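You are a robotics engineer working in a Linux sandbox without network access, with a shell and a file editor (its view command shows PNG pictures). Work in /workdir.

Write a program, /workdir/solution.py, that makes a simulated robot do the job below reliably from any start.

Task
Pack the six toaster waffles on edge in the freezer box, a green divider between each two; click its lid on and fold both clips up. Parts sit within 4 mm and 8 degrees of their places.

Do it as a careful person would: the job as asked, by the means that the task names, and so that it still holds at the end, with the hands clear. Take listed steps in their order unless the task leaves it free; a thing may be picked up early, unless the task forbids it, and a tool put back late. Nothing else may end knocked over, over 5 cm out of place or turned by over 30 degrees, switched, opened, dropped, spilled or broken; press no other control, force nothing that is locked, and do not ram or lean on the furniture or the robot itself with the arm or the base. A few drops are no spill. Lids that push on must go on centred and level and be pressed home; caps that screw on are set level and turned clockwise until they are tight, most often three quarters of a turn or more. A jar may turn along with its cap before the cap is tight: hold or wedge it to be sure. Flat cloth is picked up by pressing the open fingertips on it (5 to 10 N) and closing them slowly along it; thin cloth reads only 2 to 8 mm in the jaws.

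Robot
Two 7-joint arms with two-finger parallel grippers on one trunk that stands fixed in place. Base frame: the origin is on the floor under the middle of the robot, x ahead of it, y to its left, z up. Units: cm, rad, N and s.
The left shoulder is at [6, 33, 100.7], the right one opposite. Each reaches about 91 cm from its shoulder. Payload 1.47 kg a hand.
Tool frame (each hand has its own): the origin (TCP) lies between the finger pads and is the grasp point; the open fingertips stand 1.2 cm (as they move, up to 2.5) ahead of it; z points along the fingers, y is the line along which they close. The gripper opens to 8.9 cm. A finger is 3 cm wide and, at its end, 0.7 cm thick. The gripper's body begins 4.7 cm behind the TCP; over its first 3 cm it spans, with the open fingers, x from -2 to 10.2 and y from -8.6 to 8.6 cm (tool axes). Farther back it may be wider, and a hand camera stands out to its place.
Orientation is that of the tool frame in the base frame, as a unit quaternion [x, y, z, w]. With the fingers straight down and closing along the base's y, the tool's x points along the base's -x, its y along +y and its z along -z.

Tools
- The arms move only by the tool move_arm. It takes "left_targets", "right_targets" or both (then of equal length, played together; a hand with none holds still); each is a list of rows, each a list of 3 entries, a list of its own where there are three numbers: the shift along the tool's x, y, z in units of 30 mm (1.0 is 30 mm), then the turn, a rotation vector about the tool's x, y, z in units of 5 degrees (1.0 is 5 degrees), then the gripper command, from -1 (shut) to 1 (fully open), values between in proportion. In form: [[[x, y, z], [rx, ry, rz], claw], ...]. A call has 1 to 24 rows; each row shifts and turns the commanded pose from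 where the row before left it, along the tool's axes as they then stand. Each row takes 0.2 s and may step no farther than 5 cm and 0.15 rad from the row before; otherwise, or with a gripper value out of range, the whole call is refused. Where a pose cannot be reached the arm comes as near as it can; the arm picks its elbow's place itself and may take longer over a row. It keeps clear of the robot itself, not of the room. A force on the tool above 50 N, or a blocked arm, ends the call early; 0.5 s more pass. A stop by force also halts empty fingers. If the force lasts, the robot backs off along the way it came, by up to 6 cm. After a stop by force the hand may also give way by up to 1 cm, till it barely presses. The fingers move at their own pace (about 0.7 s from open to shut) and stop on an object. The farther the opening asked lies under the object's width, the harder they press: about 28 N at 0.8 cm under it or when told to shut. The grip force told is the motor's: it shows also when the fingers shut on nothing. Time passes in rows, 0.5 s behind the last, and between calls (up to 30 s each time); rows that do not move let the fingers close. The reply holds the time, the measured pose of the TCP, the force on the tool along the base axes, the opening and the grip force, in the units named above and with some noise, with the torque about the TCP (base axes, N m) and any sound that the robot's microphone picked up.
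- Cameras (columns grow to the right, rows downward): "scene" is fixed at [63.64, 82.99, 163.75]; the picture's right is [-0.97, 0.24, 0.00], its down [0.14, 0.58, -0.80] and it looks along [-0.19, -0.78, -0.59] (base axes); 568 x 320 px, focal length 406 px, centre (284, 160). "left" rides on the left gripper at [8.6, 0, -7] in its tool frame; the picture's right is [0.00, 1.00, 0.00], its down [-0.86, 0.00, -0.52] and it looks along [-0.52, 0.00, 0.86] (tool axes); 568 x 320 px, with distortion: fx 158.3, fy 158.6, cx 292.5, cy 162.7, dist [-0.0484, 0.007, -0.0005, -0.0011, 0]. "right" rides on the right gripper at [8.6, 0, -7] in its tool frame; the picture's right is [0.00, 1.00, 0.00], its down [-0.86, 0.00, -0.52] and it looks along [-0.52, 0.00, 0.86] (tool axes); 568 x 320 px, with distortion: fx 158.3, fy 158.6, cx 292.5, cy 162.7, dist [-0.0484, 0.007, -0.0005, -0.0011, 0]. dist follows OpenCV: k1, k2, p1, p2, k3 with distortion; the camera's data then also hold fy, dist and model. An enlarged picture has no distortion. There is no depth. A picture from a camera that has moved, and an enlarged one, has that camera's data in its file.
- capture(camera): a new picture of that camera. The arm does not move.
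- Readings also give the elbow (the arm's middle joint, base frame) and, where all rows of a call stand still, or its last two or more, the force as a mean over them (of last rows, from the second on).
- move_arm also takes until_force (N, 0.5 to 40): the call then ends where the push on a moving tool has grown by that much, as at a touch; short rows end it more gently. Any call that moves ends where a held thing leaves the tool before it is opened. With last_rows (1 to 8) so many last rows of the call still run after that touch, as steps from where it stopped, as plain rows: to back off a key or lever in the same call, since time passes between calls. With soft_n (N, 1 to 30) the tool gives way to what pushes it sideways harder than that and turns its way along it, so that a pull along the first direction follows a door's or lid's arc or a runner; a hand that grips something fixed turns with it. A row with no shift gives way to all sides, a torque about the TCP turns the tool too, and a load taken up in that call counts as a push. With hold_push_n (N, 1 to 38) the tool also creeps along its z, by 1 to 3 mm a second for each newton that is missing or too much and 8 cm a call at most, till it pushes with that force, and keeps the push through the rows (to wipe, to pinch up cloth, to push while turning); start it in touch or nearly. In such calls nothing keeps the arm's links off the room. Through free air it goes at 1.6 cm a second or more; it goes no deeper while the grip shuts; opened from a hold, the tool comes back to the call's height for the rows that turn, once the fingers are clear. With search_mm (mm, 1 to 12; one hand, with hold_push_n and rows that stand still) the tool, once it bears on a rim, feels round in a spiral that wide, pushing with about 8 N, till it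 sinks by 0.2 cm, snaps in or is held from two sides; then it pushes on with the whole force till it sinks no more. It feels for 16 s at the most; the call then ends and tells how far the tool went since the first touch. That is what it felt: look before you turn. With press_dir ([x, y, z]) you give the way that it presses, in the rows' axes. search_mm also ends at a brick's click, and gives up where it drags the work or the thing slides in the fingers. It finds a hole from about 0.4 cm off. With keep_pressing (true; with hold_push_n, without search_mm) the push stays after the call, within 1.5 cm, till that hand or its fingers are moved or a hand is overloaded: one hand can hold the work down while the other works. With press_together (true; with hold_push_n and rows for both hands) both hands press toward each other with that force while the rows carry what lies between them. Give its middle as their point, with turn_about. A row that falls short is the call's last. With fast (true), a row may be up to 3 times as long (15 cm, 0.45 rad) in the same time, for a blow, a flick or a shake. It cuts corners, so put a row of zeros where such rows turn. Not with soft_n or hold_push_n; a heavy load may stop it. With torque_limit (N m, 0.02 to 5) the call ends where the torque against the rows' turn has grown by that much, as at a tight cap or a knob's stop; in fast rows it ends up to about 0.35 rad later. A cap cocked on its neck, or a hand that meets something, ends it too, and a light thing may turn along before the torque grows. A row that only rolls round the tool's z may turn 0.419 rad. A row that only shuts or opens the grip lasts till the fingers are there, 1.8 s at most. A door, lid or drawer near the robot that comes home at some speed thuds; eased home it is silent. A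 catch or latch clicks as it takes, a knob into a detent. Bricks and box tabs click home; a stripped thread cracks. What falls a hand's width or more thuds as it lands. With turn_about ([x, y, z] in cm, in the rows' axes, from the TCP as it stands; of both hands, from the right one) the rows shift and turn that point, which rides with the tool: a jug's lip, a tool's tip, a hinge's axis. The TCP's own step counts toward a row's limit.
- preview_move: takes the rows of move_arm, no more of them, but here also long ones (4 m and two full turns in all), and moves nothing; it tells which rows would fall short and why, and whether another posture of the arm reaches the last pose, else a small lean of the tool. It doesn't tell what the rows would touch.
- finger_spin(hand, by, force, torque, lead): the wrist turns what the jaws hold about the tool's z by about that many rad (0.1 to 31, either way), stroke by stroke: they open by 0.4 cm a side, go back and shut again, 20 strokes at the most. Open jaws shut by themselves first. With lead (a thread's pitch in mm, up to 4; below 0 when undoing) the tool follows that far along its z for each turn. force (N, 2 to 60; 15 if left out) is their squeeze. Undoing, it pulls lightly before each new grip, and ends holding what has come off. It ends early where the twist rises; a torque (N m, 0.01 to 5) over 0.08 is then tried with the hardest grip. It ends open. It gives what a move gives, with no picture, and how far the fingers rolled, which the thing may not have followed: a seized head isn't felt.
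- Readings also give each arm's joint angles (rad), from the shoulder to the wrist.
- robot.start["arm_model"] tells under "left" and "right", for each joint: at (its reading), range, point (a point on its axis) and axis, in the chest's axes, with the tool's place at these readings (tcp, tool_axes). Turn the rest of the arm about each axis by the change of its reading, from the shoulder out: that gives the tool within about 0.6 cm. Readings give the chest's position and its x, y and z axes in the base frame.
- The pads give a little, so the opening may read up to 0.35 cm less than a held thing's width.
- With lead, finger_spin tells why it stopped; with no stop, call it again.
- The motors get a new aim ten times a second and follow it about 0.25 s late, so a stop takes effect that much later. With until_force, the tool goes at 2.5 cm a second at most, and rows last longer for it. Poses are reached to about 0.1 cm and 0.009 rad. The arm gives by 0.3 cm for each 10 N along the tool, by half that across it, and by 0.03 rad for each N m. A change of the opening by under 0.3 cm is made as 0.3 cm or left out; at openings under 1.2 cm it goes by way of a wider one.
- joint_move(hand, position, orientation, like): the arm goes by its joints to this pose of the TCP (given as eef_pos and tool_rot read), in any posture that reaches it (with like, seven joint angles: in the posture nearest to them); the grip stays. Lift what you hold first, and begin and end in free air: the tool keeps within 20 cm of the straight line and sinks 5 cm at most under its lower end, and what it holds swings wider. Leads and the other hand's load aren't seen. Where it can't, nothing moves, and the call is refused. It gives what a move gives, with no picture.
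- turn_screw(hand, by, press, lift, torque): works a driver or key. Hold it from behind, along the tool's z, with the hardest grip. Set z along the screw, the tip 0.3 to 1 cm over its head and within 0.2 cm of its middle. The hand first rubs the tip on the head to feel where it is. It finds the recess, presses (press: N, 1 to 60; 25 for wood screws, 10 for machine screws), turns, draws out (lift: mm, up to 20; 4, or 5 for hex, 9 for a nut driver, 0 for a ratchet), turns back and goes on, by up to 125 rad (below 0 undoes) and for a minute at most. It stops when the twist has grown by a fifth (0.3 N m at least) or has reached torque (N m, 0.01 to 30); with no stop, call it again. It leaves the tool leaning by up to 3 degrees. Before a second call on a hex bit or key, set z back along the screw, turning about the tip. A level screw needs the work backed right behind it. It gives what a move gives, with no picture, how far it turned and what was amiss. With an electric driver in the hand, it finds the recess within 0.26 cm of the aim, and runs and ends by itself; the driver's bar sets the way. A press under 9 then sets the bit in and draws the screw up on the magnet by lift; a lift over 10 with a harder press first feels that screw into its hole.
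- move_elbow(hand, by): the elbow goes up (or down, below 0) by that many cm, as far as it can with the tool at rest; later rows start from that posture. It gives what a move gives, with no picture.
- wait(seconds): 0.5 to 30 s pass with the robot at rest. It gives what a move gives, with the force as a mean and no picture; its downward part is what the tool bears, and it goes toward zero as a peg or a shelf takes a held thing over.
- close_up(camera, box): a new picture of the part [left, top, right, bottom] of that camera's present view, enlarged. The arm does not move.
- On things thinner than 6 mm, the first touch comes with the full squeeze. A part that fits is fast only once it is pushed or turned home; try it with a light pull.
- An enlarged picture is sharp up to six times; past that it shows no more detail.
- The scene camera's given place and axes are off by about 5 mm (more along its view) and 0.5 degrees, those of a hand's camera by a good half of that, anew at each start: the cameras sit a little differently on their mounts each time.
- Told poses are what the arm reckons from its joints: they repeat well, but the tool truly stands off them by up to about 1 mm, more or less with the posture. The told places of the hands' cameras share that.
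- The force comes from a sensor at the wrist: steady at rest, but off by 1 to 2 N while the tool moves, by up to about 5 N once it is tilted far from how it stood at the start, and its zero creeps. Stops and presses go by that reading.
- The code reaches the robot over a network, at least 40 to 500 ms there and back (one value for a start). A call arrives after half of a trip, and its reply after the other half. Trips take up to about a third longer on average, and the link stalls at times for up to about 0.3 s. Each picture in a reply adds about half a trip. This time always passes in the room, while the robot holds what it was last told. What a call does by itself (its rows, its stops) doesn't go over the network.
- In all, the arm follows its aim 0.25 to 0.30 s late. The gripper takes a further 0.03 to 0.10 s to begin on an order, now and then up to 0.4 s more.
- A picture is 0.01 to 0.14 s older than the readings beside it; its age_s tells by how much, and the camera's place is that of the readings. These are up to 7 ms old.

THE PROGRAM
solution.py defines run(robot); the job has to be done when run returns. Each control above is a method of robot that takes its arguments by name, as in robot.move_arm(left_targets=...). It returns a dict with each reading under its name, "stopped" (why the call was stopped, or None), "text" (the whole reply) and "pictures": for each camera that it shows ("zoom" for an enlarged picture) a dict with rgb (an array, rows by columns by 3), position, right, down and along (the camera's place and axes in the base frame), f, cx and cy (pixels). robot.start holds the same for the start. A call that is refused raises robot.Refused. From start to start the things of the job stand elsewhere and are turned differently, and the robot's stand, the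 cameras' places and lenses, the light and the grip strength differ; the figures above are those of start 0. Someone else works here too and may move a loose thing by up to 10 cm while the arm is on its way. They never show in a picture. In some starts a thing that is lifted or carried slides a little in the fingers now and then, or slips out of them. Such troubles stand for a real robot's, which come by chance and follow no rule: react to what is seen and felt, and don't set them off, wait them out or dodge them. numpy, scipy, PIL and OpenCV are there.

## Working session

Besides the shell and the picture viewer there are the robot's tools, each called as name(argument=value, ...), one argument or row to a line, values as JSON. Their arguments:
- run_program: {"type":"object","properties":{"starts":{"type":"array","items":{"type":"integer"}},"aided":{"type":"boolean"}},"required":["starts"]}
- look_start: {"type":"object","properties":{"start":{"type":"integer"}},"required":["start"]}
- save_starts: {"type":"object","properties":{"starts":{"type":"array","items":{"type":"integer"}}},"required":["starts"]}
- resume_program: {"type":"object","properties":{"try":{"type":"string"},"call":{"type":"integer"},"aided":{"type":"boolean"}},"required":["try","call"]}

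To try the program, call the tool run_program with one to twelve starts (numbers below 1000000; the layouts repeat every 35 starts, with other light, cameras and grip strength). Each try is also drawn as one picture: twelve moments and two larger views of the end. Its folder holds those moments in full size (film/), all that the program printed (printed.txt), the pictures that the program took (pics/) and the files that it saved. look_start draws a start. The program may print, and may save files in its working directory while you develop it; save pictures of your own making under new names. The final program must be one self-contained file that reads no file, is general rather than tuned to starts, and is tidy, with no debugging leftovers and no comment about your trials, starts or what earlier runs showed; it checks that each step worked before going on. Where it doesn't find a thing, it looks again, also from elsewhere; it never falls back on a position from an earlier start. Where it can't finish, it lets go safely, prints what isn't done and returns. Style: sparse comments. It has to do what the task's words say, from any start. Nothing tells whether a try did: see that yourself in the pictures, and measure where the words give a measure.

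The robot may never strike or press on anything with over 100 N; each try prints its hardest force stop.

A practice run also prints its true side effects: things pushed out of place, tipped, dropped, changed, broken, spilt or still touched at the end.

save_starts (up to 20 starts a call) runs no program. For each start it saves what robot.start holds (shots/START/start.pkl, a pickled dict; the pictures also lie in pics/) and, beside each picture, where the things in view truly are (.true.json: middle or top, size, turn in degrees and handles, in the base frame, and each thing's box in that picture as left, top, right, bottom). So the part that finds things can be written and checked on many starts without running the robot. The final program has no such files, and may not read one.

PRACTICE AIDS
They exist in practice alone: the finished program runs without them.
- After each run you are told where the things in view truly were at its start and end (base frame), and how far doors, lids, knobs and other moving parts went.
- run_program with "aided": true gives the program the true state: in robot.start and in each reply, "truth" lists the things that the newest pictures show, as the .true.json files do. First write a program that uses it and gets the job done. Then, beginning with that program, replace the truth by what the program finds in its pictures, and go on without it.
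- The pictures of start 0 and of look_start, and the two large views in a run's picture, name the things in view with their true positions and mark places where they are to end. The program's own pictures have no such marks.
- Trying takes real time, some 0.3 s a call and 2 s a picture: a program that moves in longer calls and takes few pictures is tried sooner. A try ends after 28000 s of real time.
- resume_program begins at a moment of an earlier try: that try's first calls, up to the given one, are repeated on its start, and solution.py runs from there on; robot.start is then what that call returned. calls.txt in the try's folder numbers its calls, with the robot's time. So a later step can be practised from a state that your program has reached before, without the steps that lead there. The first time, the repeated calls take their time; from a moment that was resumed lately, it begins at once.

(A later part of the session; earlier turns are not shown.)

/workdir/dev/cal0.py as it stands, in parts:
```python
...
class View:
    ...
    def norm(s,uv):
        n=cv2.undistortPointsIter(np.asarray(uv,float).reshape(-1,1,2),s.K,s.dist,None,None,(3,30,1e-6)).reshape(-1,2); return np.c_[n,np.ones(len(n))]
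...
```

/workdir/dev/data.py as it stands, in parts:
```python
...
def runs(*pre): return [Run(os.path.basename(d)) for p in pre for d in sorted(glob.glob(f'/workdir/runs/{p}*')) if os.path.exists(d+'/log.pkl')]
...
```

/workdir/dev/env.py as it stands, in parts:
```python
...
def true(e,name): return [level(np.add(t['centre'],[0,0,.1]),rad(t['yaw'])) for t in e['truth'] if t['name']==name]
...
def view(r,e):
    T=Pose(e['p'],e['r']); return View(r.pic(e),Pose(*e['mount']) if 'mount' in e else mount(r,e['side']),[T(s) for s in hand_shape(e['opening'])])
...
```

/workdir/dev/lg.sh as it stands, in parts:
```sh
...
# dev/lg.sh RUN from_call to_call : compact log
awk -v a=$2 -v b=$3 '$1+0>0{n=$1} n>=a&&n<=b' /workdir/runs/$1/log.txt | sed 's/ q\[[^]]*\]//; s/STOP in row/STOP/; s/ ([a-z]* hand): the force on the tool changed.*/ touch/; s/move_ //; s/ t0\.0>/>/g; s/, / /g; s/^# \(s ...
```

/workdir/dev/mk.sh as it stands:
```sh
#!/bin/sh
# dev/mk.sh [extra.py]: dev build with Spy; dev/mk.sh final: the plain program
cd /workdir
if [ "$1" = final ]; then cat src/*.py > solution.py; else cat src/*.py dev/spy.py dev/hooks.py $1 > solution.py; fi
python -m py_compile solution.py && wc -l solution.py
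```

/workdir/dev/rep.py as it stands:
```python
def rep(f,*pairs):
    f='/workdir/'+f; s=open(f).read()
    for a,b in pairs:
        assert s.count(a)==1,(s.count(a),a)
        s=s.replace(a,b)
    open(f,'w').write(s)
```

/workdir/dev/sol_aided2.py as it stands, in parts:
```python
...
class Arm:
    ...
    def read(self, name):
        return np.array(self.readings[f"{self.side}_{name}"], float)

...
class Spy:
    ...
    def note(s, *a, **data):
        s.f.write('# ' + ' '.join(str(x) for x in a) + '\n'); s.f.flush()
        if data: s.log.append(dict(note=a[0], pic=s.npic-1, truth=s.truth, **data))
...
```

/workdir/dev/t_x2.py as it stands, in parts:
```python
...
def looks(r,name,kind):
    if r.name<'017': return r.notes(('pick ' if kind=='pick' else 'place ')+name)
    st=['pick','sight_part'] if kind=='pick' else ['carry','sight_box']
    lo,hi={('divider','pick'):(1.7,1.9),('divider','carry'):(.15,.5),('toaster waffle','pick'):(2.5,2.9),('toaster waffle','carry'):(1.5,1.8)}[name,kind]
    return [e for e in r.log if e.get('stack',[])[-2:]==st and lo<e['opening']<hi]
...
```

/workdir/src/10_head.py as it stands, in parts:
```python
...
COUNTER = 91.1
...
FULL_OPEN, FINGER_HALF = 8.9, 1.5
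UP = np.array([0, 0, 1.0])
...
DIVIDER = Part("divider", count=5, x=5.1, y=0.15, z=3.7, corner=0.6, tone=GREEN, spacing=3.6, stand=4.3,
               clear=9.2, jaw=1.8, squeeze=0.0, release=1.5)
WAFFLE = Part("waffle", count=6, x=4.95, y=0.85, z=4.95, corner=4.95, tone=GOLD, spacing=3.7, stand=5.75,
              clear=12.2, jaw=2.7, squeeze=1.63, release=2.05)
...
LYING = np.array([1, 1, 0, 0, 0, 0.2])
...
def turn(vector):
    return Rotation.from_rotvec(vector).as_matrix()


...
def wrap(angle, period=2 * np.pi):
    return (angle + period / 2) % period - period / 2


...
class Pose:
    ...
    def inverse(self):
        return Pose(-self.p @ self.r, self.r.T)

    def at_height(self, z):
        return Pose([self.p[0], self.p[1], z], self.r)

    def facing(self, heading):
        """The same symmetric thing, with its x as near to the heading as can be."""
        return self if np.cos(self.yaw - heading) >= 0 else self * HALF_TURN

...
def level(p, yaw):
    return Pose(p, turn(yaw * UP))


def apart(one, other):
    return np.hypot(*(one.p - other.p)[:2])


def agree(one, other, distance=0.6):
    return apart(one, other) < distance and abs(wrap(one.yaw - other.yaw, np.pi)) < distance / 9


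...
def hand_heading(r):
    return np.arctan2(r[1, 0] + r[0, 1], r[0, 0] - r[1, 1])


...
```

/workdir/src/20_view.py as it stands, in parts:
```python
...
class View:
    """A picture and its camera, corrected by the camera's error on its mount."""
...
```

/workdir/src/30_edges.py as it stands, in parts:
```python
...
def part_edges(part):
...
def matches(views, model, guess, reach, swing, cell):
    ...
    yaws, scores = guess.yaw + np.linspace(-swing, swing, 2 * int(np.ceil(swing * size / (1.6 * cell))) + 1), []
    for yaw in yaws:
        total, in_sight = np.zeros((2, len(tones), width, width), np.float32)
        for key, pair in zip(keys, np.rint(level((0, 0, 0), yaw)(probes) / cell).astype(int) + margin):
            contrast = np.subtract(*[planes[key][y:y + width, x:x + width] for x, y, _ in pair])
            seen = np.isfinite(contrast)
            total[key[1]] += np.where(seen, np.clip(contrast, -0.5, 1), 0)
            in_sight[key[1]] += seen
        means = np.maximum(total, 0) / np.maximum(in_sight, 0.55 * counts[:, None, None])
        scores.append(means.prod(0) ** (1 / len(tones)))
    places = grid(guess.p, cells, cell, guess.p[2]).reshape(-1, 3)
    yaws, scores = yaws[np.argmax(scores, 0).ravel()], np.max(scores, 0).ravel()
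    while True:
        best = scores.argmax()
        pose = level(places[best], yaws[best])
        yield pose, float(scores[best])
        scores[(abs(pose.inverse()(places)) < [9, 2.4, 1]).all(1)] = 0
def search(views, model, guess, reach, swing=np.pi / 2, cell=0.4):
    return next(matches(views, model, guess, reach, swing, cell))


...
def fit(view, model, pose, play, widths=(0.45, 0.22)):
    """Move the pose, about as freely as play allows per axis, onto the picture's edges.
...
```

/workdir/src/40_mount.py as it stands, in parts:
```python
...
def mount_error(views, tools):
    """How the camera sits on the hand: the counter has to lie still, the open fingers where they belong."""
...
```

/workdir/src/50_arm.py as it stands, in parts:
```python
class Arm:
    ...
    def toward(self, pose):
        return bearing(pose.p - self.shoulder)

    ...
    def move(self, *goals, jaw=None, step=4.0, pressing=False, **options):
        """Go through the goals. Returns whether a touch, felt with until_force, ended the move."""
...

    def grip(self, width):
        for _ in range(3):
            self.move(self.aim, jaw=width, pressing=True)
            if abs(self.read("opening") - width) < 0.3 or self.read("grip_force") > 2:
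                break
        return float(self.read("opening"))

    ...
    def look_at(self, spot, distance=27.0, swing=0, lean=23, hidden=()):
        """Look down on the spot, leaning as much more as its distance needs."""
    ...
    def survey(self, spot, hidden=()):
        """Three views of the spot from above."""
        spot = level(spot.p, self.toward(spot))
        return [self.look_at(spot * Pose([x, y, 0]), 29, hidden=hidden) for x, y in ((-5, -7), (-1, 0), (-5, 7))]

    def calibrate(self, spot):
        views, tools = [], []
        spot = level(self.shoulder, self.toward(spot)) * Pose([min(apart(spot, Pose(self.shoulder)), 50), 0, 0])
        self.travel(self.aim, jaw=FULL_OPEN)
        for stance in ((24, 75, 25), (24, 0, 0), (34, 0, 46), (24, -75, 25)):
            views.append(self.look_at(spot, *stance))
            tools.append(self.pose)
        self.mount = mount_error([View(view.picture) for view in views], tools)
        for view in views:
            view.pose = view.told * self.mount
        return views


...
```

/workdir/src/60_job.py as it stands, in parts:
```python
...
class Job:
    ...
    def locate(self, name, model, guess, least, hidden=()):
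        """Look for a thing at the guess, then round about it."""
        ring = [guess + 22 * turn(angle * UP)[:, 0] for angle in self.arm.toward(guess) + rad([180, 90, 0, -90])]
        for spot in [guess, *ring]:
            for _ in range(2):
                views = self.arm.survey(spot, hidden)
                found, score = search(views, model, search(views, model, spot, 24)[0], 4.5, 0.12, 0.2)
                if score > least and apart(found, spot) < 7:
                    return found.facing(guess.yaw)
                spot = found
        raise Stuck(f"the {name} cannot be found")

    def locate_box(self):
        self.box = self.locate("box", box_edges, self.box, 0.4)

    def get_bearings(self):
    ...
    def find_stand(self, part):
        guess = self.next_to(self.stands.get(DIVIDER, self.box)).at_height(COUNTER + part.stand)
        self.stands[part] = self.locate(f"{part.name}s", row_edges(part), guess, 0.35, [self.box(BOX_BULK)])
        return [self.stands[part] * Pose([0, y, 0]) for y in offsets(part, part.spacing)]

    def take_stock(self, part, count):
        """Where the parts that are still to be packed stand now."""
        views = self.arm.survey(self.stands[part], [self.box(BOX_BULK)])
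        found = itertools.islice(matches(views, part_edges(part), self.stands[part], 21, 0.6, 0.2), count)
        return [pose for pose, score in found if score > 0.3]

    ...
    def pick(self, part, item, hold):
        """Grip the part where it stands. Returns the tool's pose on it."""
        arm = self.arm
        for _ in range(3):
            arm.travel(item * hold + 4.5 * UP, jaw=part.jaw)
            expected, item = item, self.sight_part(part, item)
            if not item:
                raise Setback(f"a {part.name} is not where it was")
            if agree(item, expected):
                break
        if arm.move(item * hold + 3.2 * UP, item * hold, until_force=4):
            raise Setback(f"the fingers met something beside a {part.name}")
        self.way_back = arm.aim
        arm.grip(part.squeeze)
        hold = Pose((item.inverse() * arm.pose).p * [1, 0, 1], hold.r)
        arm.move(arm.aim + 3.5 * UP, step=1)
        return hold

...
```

```bash
cd /workdir && cat runs/018_start107/printed.txt | cut -c1-200; grep -n '^# \(pick\|carry\|insert_\|is_seated\|take_stock\|recover\|put_back\|find_stand\|locate\)\|left the\|thud' runs/018_start107/log.txt | cut -c1-170 | sed 's/ t0\.0>/>/g' | head -48
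```

```text
Trying again: stopped in row 5 (right hand): the held thing left the tool; the commanded pose is now the measured one
Trying again: stopped in row 8 (right hand): the held thing left the tool; the commanded pose is now the measured one
Stopped: no divider stands within reach, and 2 more are needed. Not done: packing the dividers, packing the waffles, clicking the lid on, folding the clips up.
32:# locate ( dividers row_edges <52.08 -15.40 95.40 y-45.0> 0.35 ()) -> <52.08 -16.80 95.40 y-45.0>
33:# find_stand ( divider) -> (<46.99 -21.89 95.40 y-45.0> <49.54 -19.35 95.40 y-45.0> <52.08 -16.80 95.40 y-45.0> <54.63 -14.26 95.40 y-45.0> <57.17 
43:# pick ( divider <46.99 -21.89 95.40 y-45.0> <-0.40 0.00 3.47 y0.0 t15.0>) -> <-0.45 0.00 3.45 y0.0 t15.0>
50:# carry ( divider <-0.45 0.00 3.45 y0.0 t15.0> 6.20) -> <0.16 0.00 3.45 y0.0 t15.0>
128:# insert_divider ( <0.16 0.00 3.45 y0.0 t15.0> 6.20) -> False
129:75 t135.4 move_ r n8 p[54.53, -21.61, 110.28] F[1.2, 0.0, -0.9] o0.0/22.7 q[0.4, -0.0, -0.1, 1.7, -0.2, 1.3, 1.2]  STOP in row 5 (right hand): the held thing left the
130:# put_back ( 1.50) RAISED Setback('stopped in row 5 (right hand): the held thing left the tool; the commanded pose is now the measured one')
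134:# recover ( stopped in row 5 (right hand): the held thing left the tool; the commanded pose is now the measured one 1.80) -> None
139:# is_seated ( divider <-0.40 0.00 3.47 y0.0 t15.0> 6.20) -> False
146:# take_stock ( divider 5) -> (<57.08 -12.00 95.40 y-45.0> <54.48 -14.40 95.40 y-45.0> <51.88 -16.80 95.40 y-45.0> <49.48 -19.40 95.40 y-45.0> <61.
156:# pick ( divider <49.48 -19.40 95.40 y-45.0> <-0.40 0.00 3.47 y0.0 t15.0>) -> <-0.41 0.00 3.50 y0.0 t15.0>
163:# carry ( divider <-0.41 0.00 3.50 y0.0 t15.0> 6.20) -> <-0.41 0.00 3.50 y0.0 t15.0>
188:# insert_divider ( <-0.41 0.00 3.50 y0.0 t15.0> 6.20) -> True
197:# is_seated ( divider <-0.40 0.00 3.47 y0.0 t15.0> 6.20) -> True
207:# pick ( divider <51.88 -16.80 95.40 y-45.0> <-0.40 0.00 3.47 y0.0 t15.0>) -> <-0.43 0.00 3.42 y0.0 t15.0>
214:# carry ( divider <-0.43 0.00 3.42 y0.0 t15.0> 3.10) -> <-0.43 0.00 3.42 y0.0 t15.0>
236:# insert_divider ( <-0.43 0.00 3.42 y0.0 t15.0> 3.10) -> True
245:# is_seated ( divider <-0.40 0.00 3.47 y0.0 t15.0> 3.10) -> True
255:# pick ( divider <54.48 -14.40 95.40 y-45.0> <-0.40 0.00 3.47 y0.0 t15.0>) -> <-0.47 -0.00 3.49 y0.0 t15.0>
262:# carry ( divider <-0.47 -0.00 3.49 y0.0 t15.0> 0.00) -> <0.11 0.00 3.49 y0.0 t15.0>
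340:# insert_divider ( <0.11 0.00 3.49 y0.0 t15.0> 0.00) -> False
346:# put_back ( 1.50) -> None
351:# is_seated ( divider <-0.40 0.00 3.47 y0.0 t15.0> 0.00) -> False
358:# take_stock ( divider 3) -> (<56.88 -12.00 95.40 y-45.0> <54.28 -14.40 95.40 y-45.0>)
368:# pick ( divider <54.28 -14.40 95.40 y-45.0> <-0.40 0.00 3.47 y0.0 t15.0>) -> <-0.42 0.00 3.41 y0.0 t15.0>
375:# carry ( divider <-0.42 0.00 3.41 y0.0 t15.0> 0.00) -> <-0.42 0.00 3.41 y0.0 t15.0>
381:# insert_divider ( <-0.42 0.00 3.41 y0.0 t15.0> 0.00) -> True
390:# is_seated ( divider <-0.40 0.00 3.47 y0.0 t15.0> 0.00) -> True
397:# take_stock ( divider 2) -> (<56.68 -12.00 95.40 y-45.0>)
407:# pick ( divider <56.68 -12.00 95.40 y-45.0> <-0.40 0.00 3.47 y0.0 t15.0>) -> <-0.42 0.00 3.44 y0.0 t15.0>
414:# carry ( divider <-0.42 0.00 3.44 y0.0 t15.0> -3.10) -> <0.08 0.00 3.44 y0.0 t15.0>
492:# insert_divider ( <0.08 0.00 3.44 y0.0 t15.0> -3.10) -> False
498:# put_back ( 1.50) -> None
503:# is_seated ( divider <-0.40 0.00 3.47 y0.0 t15.0> -3.10) -> False
510:# take_stock ( divider 2) -> (<56.68 -12.20 95.40 y-45.0>)
520:# pick ( divider <56.68 -12.20 95.40 y-45.0> <-0.40 0.00 3.47 y0.0 t15.0>) -> <-0.39 0.00 3.44 y0.0 t15.0>
527:# carry ( divider <-0.39 0.00 3.44 y0.0 t15.0> -3.10) -> <0.22 0.00 3.44 y0.0 t15.0>
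605:# insert_divider ( <0.22 0.00 3.44 y0.0 t15.0> -3.10) -> False
611:# put_back ( 1.50) -> None
616:# is_seated ( divider <-0.40 0.00 3.47 y0.0 t15.0> -3.10) -> False
623:# take_stock ( divider 2) -> (<56.68 -12.40 95.40 y-45.0>)
633:# pick ( divider <56.68 -12.40 95.40 y-45.0> <-0.40 0.00 3.47 y0.0 t15.0>) -> <-0.45 -0.00 3.42 y0.0 t15.0>
640:# carry ( divider <-0.45 -0.00 3.42 y0.0 t15.0> -3.10) -> <0.05 0.00 3.42 y0.0 t15.0>
718:# insert_divider ( <0.05 0.00 3.42 y0.0 t15.0> -3.10) -> False
724:# put_back ( 1.50) -> None
729:# is_seated ( divider <-0.40 0.00 3.47 y0.0 t15.0> -3.10) -> False
736:# take_stock ( divider 2) -> (<56.48 -12.40 95.40 y-45.0>)
746:# pick ( divider <56.48 -12.40 95.40 y-45.0> <-0.40 0.00 3.47 y0.0 t15.0>) -> <-0.40 0.00 3.43 y0.0 t15.0>
```

```bash
cd /workdir
sed -n '157,190p' runs/018_start107/log.txt | sed 's/ q\[[^]]*\]//; s/STOP in row/STOP/; s/ ([a-z]* hand): the force on the tool changed.*/ touch/; s/move_ //; s/ t0\.0>/>/g' | cut -c1-140
cat > dev/t_y.py <<'EOF'
exec(open('/workdir/dev/t_x2.py').read().split('def one')[0])
model=part_edges(DIVIDER); A=[]
for r in runs(*os.environ.get('R','015 016 017 018').split()):
    out=[]
    for e in looks(r,'divider','carry')[:6]:
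        v=view(r,e); tool=Pose(e['p'],e['r']); T=min(true(e,'divider'),key=lambda t:np.linalg.norm(t.p-tool([0,0,4]))).facing(hand_heading(tool.r))
        if np.linalg.norm(T.p-tool.p)>7: continue
        B=true(e,'freezer box')[0].at_height(COUNTER).facing(T.yaw); Bs=fit(v,box_edges,B,LYING)[0]
        f,sh=fit(v,model,T,np.array([1,1,0,0,0,0]),(.8,.45,.22))
        ty=B.inverse()(T.p)[1]
        out.append([Bs.inverse()(tool([0,0,3]))[1]-ty,Bs.inverse()(f.p)[1]-ty,np.degrees(wrap(hand_heading(tool.r)-Bs.yaw)-wrap(T.yaw-B.yaw))])
    out=np.array(out); A.append(out.mean(0)); print(r.name.ljust(13),out.mean(0),out.std(0))
print('tool-box y, hand-box y, yaw',np.mean(A,0),np.std(A,0))
EOF
python dev/t_y.py
```

```text
91 t159.7 r n7 p[67.72, -20.78, 107.5] F[1.2, 0.3, -1.2] o0.29/24.3  
92 close_up {'camera': 'right', 'box': [251, 80, 440, 232]} pic 22
# search ((V) box_edges <63.56 -25.32 91.10 y-45.8> 1.60 0.14 0.15) -> (<63.41 -25.32 91.10 y-45.8> 0.86)
# fit (V box_edges <63.41 -25.32 91.10 y-45.8>  (0.45 0.22)) -> (<63.51 -25.37 91.10 y-45.8> 0.46)
# sight_box () -> V
# fit (V part_edges <68.01 -21.08 104.00 y-46.1 t0.1>  (0.80 0.45 0.22)) -> (<67.95 -21.27 104.00 y-46.1 t0.1> 0.72)
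# carry ( divider <-0.41 0.00 3.50 y0.0 t15.0> 6.20) -> <-0.41 0.00 3.50 y0.0 t15.0>
93 t161.4 r n1 p[68.06, -21.12, 107.61] F[0.9, -0.1, -0.5] o0.29/24.9  
94 t164.4 r n11 p[68.02, -21.09, 104.9] F[1.2, 0.7, -0.8] o0.29/24.9  
95 t167.3 r n14 p[67.84, -20.92, 104.77] F[1.2, 0.2, 1.1] o0.29/25.2  STOP 11 touch
96 t168.9 r n4 p[67.62, -20.67, 107.46] F[1.3, 0.0, -0.9] o0.29/24.8  
97 close_up {'camera': 'right', 'box': [251, 79, 440, 232]} pic 23
# search ((V) box_edges <63.51 -25.37 91.10 y-45.8> 1.60 0.14 0.15) -> (<63.51 -25.52 91.10 y-47.0> 0.85)
# fit (V box_edges <63.51 -25.52 91.10 y-47.0>  (0.45 0.22)) -> (<63.61 -25.50 91.10 y-46.9> 0.34)
# sight_box () -> V
98 t170.5 r n1 p[68.16, -21.2, 107.44] F[0.6, -0.3, -0.3] o0.29/24.6  
99 t173.6 r n11 p[68.11, -21.18, 105.38] F[0.7, 0.2, 0.3] o0.29/24.9  STOP 11 touch
100 t174.6 r n1 p[68.22, -21.38, 105.94] F[0.4, 0.1, -0.4] o0.29/24.7  
101 t178.4 r n15 p[68.03, -21.11, 104.91] F[1.2, 0.3, 0.9] o0.29/24.7  
102 t179.6 r n7 p[68.05, -21.08, 104.84] F[1.0, 0.8, 0.1] o0.29/23.7  STOP 2 touch
# lower ( divider <-0.41 0.00 3.50 y0.0 t15.0> 6.20) -> False
103 t181.2 r n4 p[67.92, -21.11, 107.51] F[1.3, 0.1, -0.5] o0.29/24.4  
104 close_up {'camera': 'right', 'box': [252, 79, 441, 232]} pic 24
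# search ((V) box_edges <63.72 -25.61 91.10 y-46.9> 1.60 0.14 0.15) -> (<63.72 -25.46 91.10 y-46.9> 0.85)
# fit (V box_edges <63.72 -25.46 91.10 y-46.9>  (0.45 0.22)) -> (<63.71 -25.53 91.10 y-47.1> 0.48)
# sight_box () -> V
105 t182.7 r n1 p[68.42, -21.17, 107.67] F[0.6, 0.5, -0.3] o0.29/25.4  
106 t185.7 r n11 p[68.42, -21.28, 104.91] F[0.7, 0.1, -0.3] o0.29/24.9  
107 t189.3 r n14 p[68.17, -20.96, 103.63] F[1.7, 0.2, -1.0] o0.29/24.6  
108 t192.0 r n5 p[68.17, -20.89, 98.8] F[1.4, 0.0, -0.4] o0.29/25.6  
# lower ( divider <-0.41 0.00 3.50 y0.0 t15.0> 6.20) -> True
# insert_divider ( <-0.41 0.00 3.50 y0.0 t15.0> 6.20) -> True
109 t193.2 r n1 p[68.17, -20.89, 98.84] F[1.1, 0.0, -0.2] o1.47/0.1  
110 t194.6 r n3 p[68.14, -20.92, 103.27] F[1.3, 0.1, -0.4] o1.47/0.0  
015_start0    [0.2  0.07 0.2 ] [0.03 0.03 0.4 ]
015_start1    [-0.03  0.07  0.09] [0.04 0.02 0.36]
015_start12   [ 0.04 -0.02  0.37] [0.1  0.06 0.07]
015_start32   [-0.   -0.01  0.12] [0.03 0.04 0.23]
016_start102  [-0.02 -0.   -0.03] [0.04 0.01 0.25]
016_start107  [ 0.06 -0.06  0.25] [0.06 0.02 0.09]
016_start148  [ 0.05  0.02 -0.25] [0.05 0.02 0.41]
016_start197  [0.11 0.04 0.13] [0.08 0.09 0.18]
016_start229  [ 0.08 -0.01  0.32] [0.05 0.06 0.16]
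016_start250  [ 0.14  0.09 -0.02] [0.08 0.06 0.2 ]
016_start286  [-0.01  0.02 -0.3 ] [0.06 0.04 0.14]
016_start324  [ 0.02  0.02 -0.02] [0.03 0.03 0.15]
016_start360  [ 0.04 -0.06 -0.37] [0.05 0.05 0.04]
016_start409  [ 0.07 -0.01  0.15] [0.03 0.02 0.17]
017_start0    [ 0.13 -0.02  0.14] [0.06 0.05 0.11]
018_start102  [ 0.01  0.09 -0.13] [0.03 0.02 0.2 ]
018_start107  [ 0.15 -0.08  0.08] [0.06 0.05 0.38]
018_start12   [-0.12 -0.11  0.73] [0. 0. 0.]
018_start148  [0.03 0.07 0.22] [0.06 0.04 0.29]
018_start286  [0.02 0.06 0.11] [0.07 0.05 0.3 ]
tool-box y, hand-box y, yaw [0.05 0.01 0.09] [0.07 0.05 0.24]
```

```bash
cd /workdir && python dev/t_x2.py w; sed 's/DIVIDER/WAFFLE/; s/'"'divider'"'/'"'toaster waffle'"'/g' dev/t_y.py > /tmp/ty.py; python /tmp/ty.py | cut -c1-40
```

```text
015_start0    pick x -0.14 [-0.19 -0.12] y [-0.22 -0.16] score 0.76 | hand-box x -0.13 [-0.15  1.09] share 0.44
015_start1    pick x  0.05 [ 0.03  0.10] y [ 0.06  0.12] score 0.83 | hand-box x -0.12 [-0.16 -0.03] share 0.83
015_start12   pick x -0.06 [-0.15  0.12] y [-0.08  0.14] score 0.79 | hand-box x -0.10 [-0.19 -0.04] share 0.37
015_start32   pick x -0.05 [-0.10  0.01] y [ 0.02  0.09] score 0.88 | hand-box x -0.01 [-0.04  0.04] share 0.61
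016_start102  pick x  0.01 [-0.07  0.05] y [-0.07  0.12] score 0.85 | hand-box x -0.07 [-0.13 -0.04] share 0.72
016_start107  pick x -0.02 [-0.07  0.01] y [-0.15  0.02] score 0.85 | hand-box x -0.12 [-0.17  1.12] share 0.59
016_start148  pick x -0.11 [-0.20 -0.06] y [-0.16 -0.07] score 0.83 | hand-box x -0.03 [-0.09  0.03] share 0.77
016_start197  pick x -0.22 [-0.31  0.14] y [-0.03  0.08] score 0.68 | hand-box x -0.12 [-0.15  1.03] share 0.57
016_start229  pick x -0.17 [-0.21 -0.13] y [-0.08  0.01] score 0.84 | hand-box x -0.15 [-0.20  0.83] share 0.50
016_start250  pick x  0.01 [-0.08  0.09] y [-0.10 -0.01] score 0.78 | hand-box x -0.12 [-0.14 -0.07] share 0.56
016_start286  pick x  0.01 [-0.06  0.21] y [ 0.08  0.18] score 0.75 | hand-box x -0.16 [-0.19 -0.13] share 0.83
016_start324  pick x -0.15 [-0.29 -0.08] y [-0.07  0.02] score 0.81 | hand-box x -0.09 [-0.19  1.12] share 0.60
016_start360  pick x -0.15 [-0.18  0.00] y [-0.07  0.04] score 0.80 | hand-box x -0.13 [-0.18 -0.10] share 0.61
016_start409  pick x -0.01 [-0.06  0.04] y [-0.11 -0.02] score 0.80 | hand-box x -0.10 [-0.17  1.05] share 0.50
017_start0    pick x -0.18 [-0.26 -0.10] y [-0.26 -0.20] score 0.81 | hand-box x -0.14 [-0.16 -0.10] share 0.61
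018_start102  pick x  0.04 [ 0.01  0.11] y [-0.02  0.06] score 0.89 | hand-box x -0.08 [-0.12 -0.05] share 0.67


018_start148  pick x -0.05 [-0.12  0.02] y [-0.08  0.18] score 0.88 | hand-box x -0.10 [-0.13  0.01] share 0.72
018_start286  pick x  0.08 [ 0.03  0.26] y [ 0.09  0.16] score 0.80 | hand-box x -0.17 [-0.20 -0.13] share 0.56
015_start0    [0.13 0.04 0.39] [0.04 0.0
015_start1    [-0.05  0.03 -0.15] [0.03 
015_start12   [0.01 0.   0.27] [0.04 0.0
015_start32   [0.02 0.01 0.23] [0.04 0.0
016_start102  [ 0.03  0.03 -0.06] [0.03 
016_start107  [ 0.08 -0.04  0.17] [0.04 
016_start148  [ 0.13  0.04 -0.13] [0.05 
016_start197  [0.07 0.01 0.21] [0.08 0.0
016_start229  [0.07 0.04 0.2 ] [0.04 0.0
016_start250  [ 0.06  0.01 -0.03] [0.05 
016_start286  [ 0.01  0.05 -0.21] [0.03 
016_start324  [-0.02  0.   -0.14] [0.02 
016_start360  [-0.04 -0.1  -0.32] [0.04 
016_start409  [ 0.03 -0.03  0.15] [0.05 
017_start0    [ 0.1  -0.02 -0.08] [0.04 
018_start102  [ 0.02  0.09 -0.33] [0.06 
018_start107  nan nan
018_start12   nan nan
018_start148  [0.15 0.13 0.  ] [0.06 0.0
018_start286  [-0.01  0.05 -0.02] [0.04 /tmp/ty.py:12: RuntimeWarning: Mean of empty slice.
  out=np.array(out); A.append(out.mean(0)); print(r.name.ljust(13),out.mean(0),out.std(0))
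numpy/_core/_methods.py:144: RuntimeWarning: invalid value encountered in scalar divide
  ret = ret.dtype.type(ret / rcount)
numpy/_core/_methods.py:222: RuntimeWarning: Degrees of freedom <= 0 for slice
  ret = _var(a, axis=axis, dtype=dtype, out=out, ddof=ddof,
numpy/_core/_methods.py:180: RuntimeWarning: invalid value encountered in divide
  arrmean = um.true_divide(arrmean, div, out=arrmean,
numpy/_core/_methods.py:214: RuntimeWarning: invalid value encountered in scalar divide
  ret = ret.dtype.type(ret / rcount)
Traceback (most recent call last):
  File "/tmp/ty.py", line 13, in <module>
    print('tool-box y, hand-box y, yaw',np.mean(A,0),np.std(A,0))
                                        ~~~~~~~^^^^^
ValueError: setting an array element with a sequence. The requested array has an inhomogeneous shape after 1 dimensions. The detected shape was (20,) + inhomogeneous part.
```

```bash
cd /workdir && grep -n 'clip_plan' runs/018_start102/log.txt | cut -c1-200; awk '/clip_plan/{f=1} f' runs/018_start102/log.txt | sed 's/ q\[[^]]*\]//; s/STOP in row/STOP/; s/ ([a-z]* hand): the force on the tool changed.*/ touch/; s/move_ //; s/ t0\.0>/>/g' | cut -c1-130 | awk 'NR<14 || NR%6<2' | head -40; cat dev/t_plan.py
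```

```text
435:# clip_plan ((left right) <65.14 25.33 91.10 y-2.5 t0.0>) -> (left in0 (20, 4) r-25 right in0 (0, -12) r-45)
# clip_plan ((left right) <65.14 25.33 91.10 y-2.5>) -> (left in0 (20, 4) r-25 right in0 (0, -12) r-45)
203 t360.4 l n7 p[75.76, 25.98, 100.64] F[-0.4, 0.1, 0.5] o0.0/22.2  
204 t366.0 r n24 p[51.39, 16.34, 110.1] F[0.1, 0.6, 0.2] o0.0/22.6  
205 t368.0 r n6 p[53.68, 23.99, 99.67] F[0.1, 0.5, 0.2] o0.0/22.3  
206 t369.9 l n1 p[75.39, 26.0, 97.89] F[0.0, -0.4, 0.2] o0.0/21.9  
207 t372.9 l n10 p[73.37, 26.03, 100.18] F[-0.1, 0.0, 0.2] o0.0/23.1  
# fold ( left in0 (20, 4) r-25) -> None
208 t375.1 r n1 p[53.87, 24.01, 97.37] F[0.0, 1.0, 0.2] o0.0/22.9  STOP 1 touch
209 t377.9 r n10 p[56.21, 24.21, 99.41] F[-0.1, 0.7, 0.1] o0.0/22.0  
# fold ( right in0 (0, -12) r-45) -> None
210 t378.9 l n1 p[73.27, 26.01, 100.16] F[-0.3, 0.0, 0.0] o0.0/22.1  
210 t378.9 r n1 p[56.32, 24.24, 99.29] F[-0.2, 0.7, -0.4] o0.0/22.6  
211 t380.7 l n1 p[73.13, 26.08, 100.16] F[-0.2, -0.2, 0.0] o0.0/21.9  
213 t383.7 r n1 p[56.72, 24.14, 99.37] F[-2.1, 0.9, -1.6] o0.0/21.9  
214 t384.7 l n1 p[72.72, 26.06, 100.21] F[-0.3, -0.2, 0.1] o0.0/23.3  
216 t387.0 r n1 p[56.88, 24.31, 99.37] F[-6.9, -1.5, -0.6] o0.0/22.3  
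217 t388.1 l n1 p[72.63, 26.19, 100.21] F[10.0, -0.2, 0.5] o0.0/21.8  
219 t390.3 r n1 p[56.82, 24.44, 99.35] F[-13.5, -3.2, 0.2] o0.0/22.0  
220 t391.4 l n1 p[72.38, 26.37, 100.36] F[16.1, 0.7, 0.9] o0.0/21.9  
222 t393.6 r n1 p[56.93, 24.59, 99.39] F[-15.7, -2.0, 1.0] o0.0/22.2  
223 t394.8 l n1 p[72.25, 26.41, 100.46] F[22.1, 0.2, 4.5] o0.0/21.9 click 
225 t396.9 r n1 p[56.81, 24.72, 99.39] F[-23.8, -5.5, 2.8] o0.0/21.6  
226 t397.9 l n1 p[72.12, 26.52, 100.48] F[30.1, 0.7, 8.3] o0.0/22.5  
228 t400.0 r n1 p[56.72, 24.85, 99.4] F[-30.9, -8.2, 4.7] o0.0/21.3  
229 t401.2 l n1 p[71.98, 26.64, 100.56] F[38.6, 1.1, 12.4] o0.0/21.6  
231 t408.4 r n24 p[37.64, -29.7, 117.91] F[0.0, -0.1, -0.2] o0.0/22.9  
232 t410.5 r n6 p[33.11, -45.05, 120.58] F[-0.1, 0.4, -0.2] o0.0/22.9  
236 t415.7 r n1 p[33.1, -45.08, 120.56] F[-0.2, 0.2, -0.1] o0.0/22.6  
237 t419.3 l n10 p[33.14, 45.18, 120.69] F[0.1, -0.3, -0.1] o0.0/23.0  
import sys,glob; sys.path.insert(0,'/workdir/dev'); import lay
for f in sorted(glob.glob('/workdir/src/*.py')): exec(compile(open(f).read(),f,'exec'))
class R: pass
for s in range(35):
    r=R(); r.start=lay.start(s); L=lay.layout(s); j=Job(r)
    g=lambda n:[level([*t['centre'][:2],COUNTER],rad(t['yaw'])) for t in L[n]]
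    j.lid=g('freezer box lid')[0]; j.arms.sort(key=lambda a:apart(j.lid,Pose(a.shoulder))); j.arm=j.arms[0]; j.box=g('freezer box')[0]; j.box=j.box.facing(j.arm.toward(j.box))
    try:
        P=clip_plan(j.arms,j.box); gap=min(np.linalg.norm(a.forearm - b.forearm[-1], axis=1).min() for a, b in (P, P[::-1]))
        print(s,j.box.p[:2],round(np.degrees(j.box.yaw)),[(p.arm.side[0],p.inward,p.leans,p.roll) for p in P],round(gap),'holder',np.round(j.box.inverse()(np.mean([d.p for d in g('divider')],0))[:2]))
    except Stuck as e: print(s,e)
```

```bash
cd /workdir
cat > /tmp/e.py <<'EOF'
exec(open('/workdir/dev/rep.py').read())
rep('src/50_arm.py',
('''        """Three views of the spot from above."""
        spot = level(spot.p, self.toward(spot))
        return [self.look_at(spot * Pose([x, y, 0]), 29, hidden=hidden) for x, y in ((-5, -7), (-1, 0), (-5, 7))]
''','''        """Views from above the middle and both ends of a thing."""
        self.jaw = FULL_OPEN
        spot += turn(self.toward(spot) * UP) @ [-4, 0, 0]
        return [self.look_at(spot * Pose([0, y, 0]), 29, hidden=hidden) for y in (-8, 0, 8)]
'''),
('''    def grip(self, width):''','''    def raise_elbow(self):
        """Left to itself the elbow sags sideways, till a joint runs out of room."""
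        if abs(self.read("joint angles")[2]) > 0.9:
            with suppress(self.robot.Refused):
                self.readings.update(self.robot.move_elbow(hand=self.side, by=30))
                self.aim = self.pose

    def grip(self, width):'''),
('''        self.mount = mount_error([View(view.picture) for view in views], tools)
        for view in views:
            view.pose = view.told * self.mount
        return views
''','''        self.mount = mount_error([View(view.picture) for view in views], tools)
'''))
rep('src/30_edges.py',
("0.55 * counts[:, None, None]","(0.55 if len(views) == 1 else 0.9) * counts[:, None, None]"))
rep('src/60_job.py',
('''            for _ in range(2):
                views = self.arm.survey(spot, hidden)
                found, score = search(views, model, search(views, model, spot, 24)[0], 4.5, 0.12, 0.2)
                if score > least and apart(found, spot) < 7:
''','''            for _ in range(3):
                views = self.arm.survey(spot, hidden)
                found, score = search(views, model, search(views, model, spot, 24)[0], 8, 0.12, 0.2)
                if score > least and agree(found, spot, 3):
'''))
EOF
python /tmp/e.py
cat > dev/x_survey.py <<'EOF'

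def experiment(robot):
    job = Job(robot); job.get_bearings()
    for part in (DIVIDER, WAFFLE):
        job.find_stand(part); job.take_stock(part, part.count + 1); job.arm.raise_elbow()
    job.locate_box(); job.locate("lid", lid_edges, job.lid, 0.65)
    robot.note('elbow', job.arm.read('elbow'))
    rep = robot.move_elbow(hand=job.arm.side, by=30); job.readings.update(rep); robot.note('elbow', job.arm.read('elbow'), rep['text'][:200])
    job.arm.move(job.arm.aim)
EOF
dev/mk.sh dev/x_survey.py
```

```text
1040 solution.py
```

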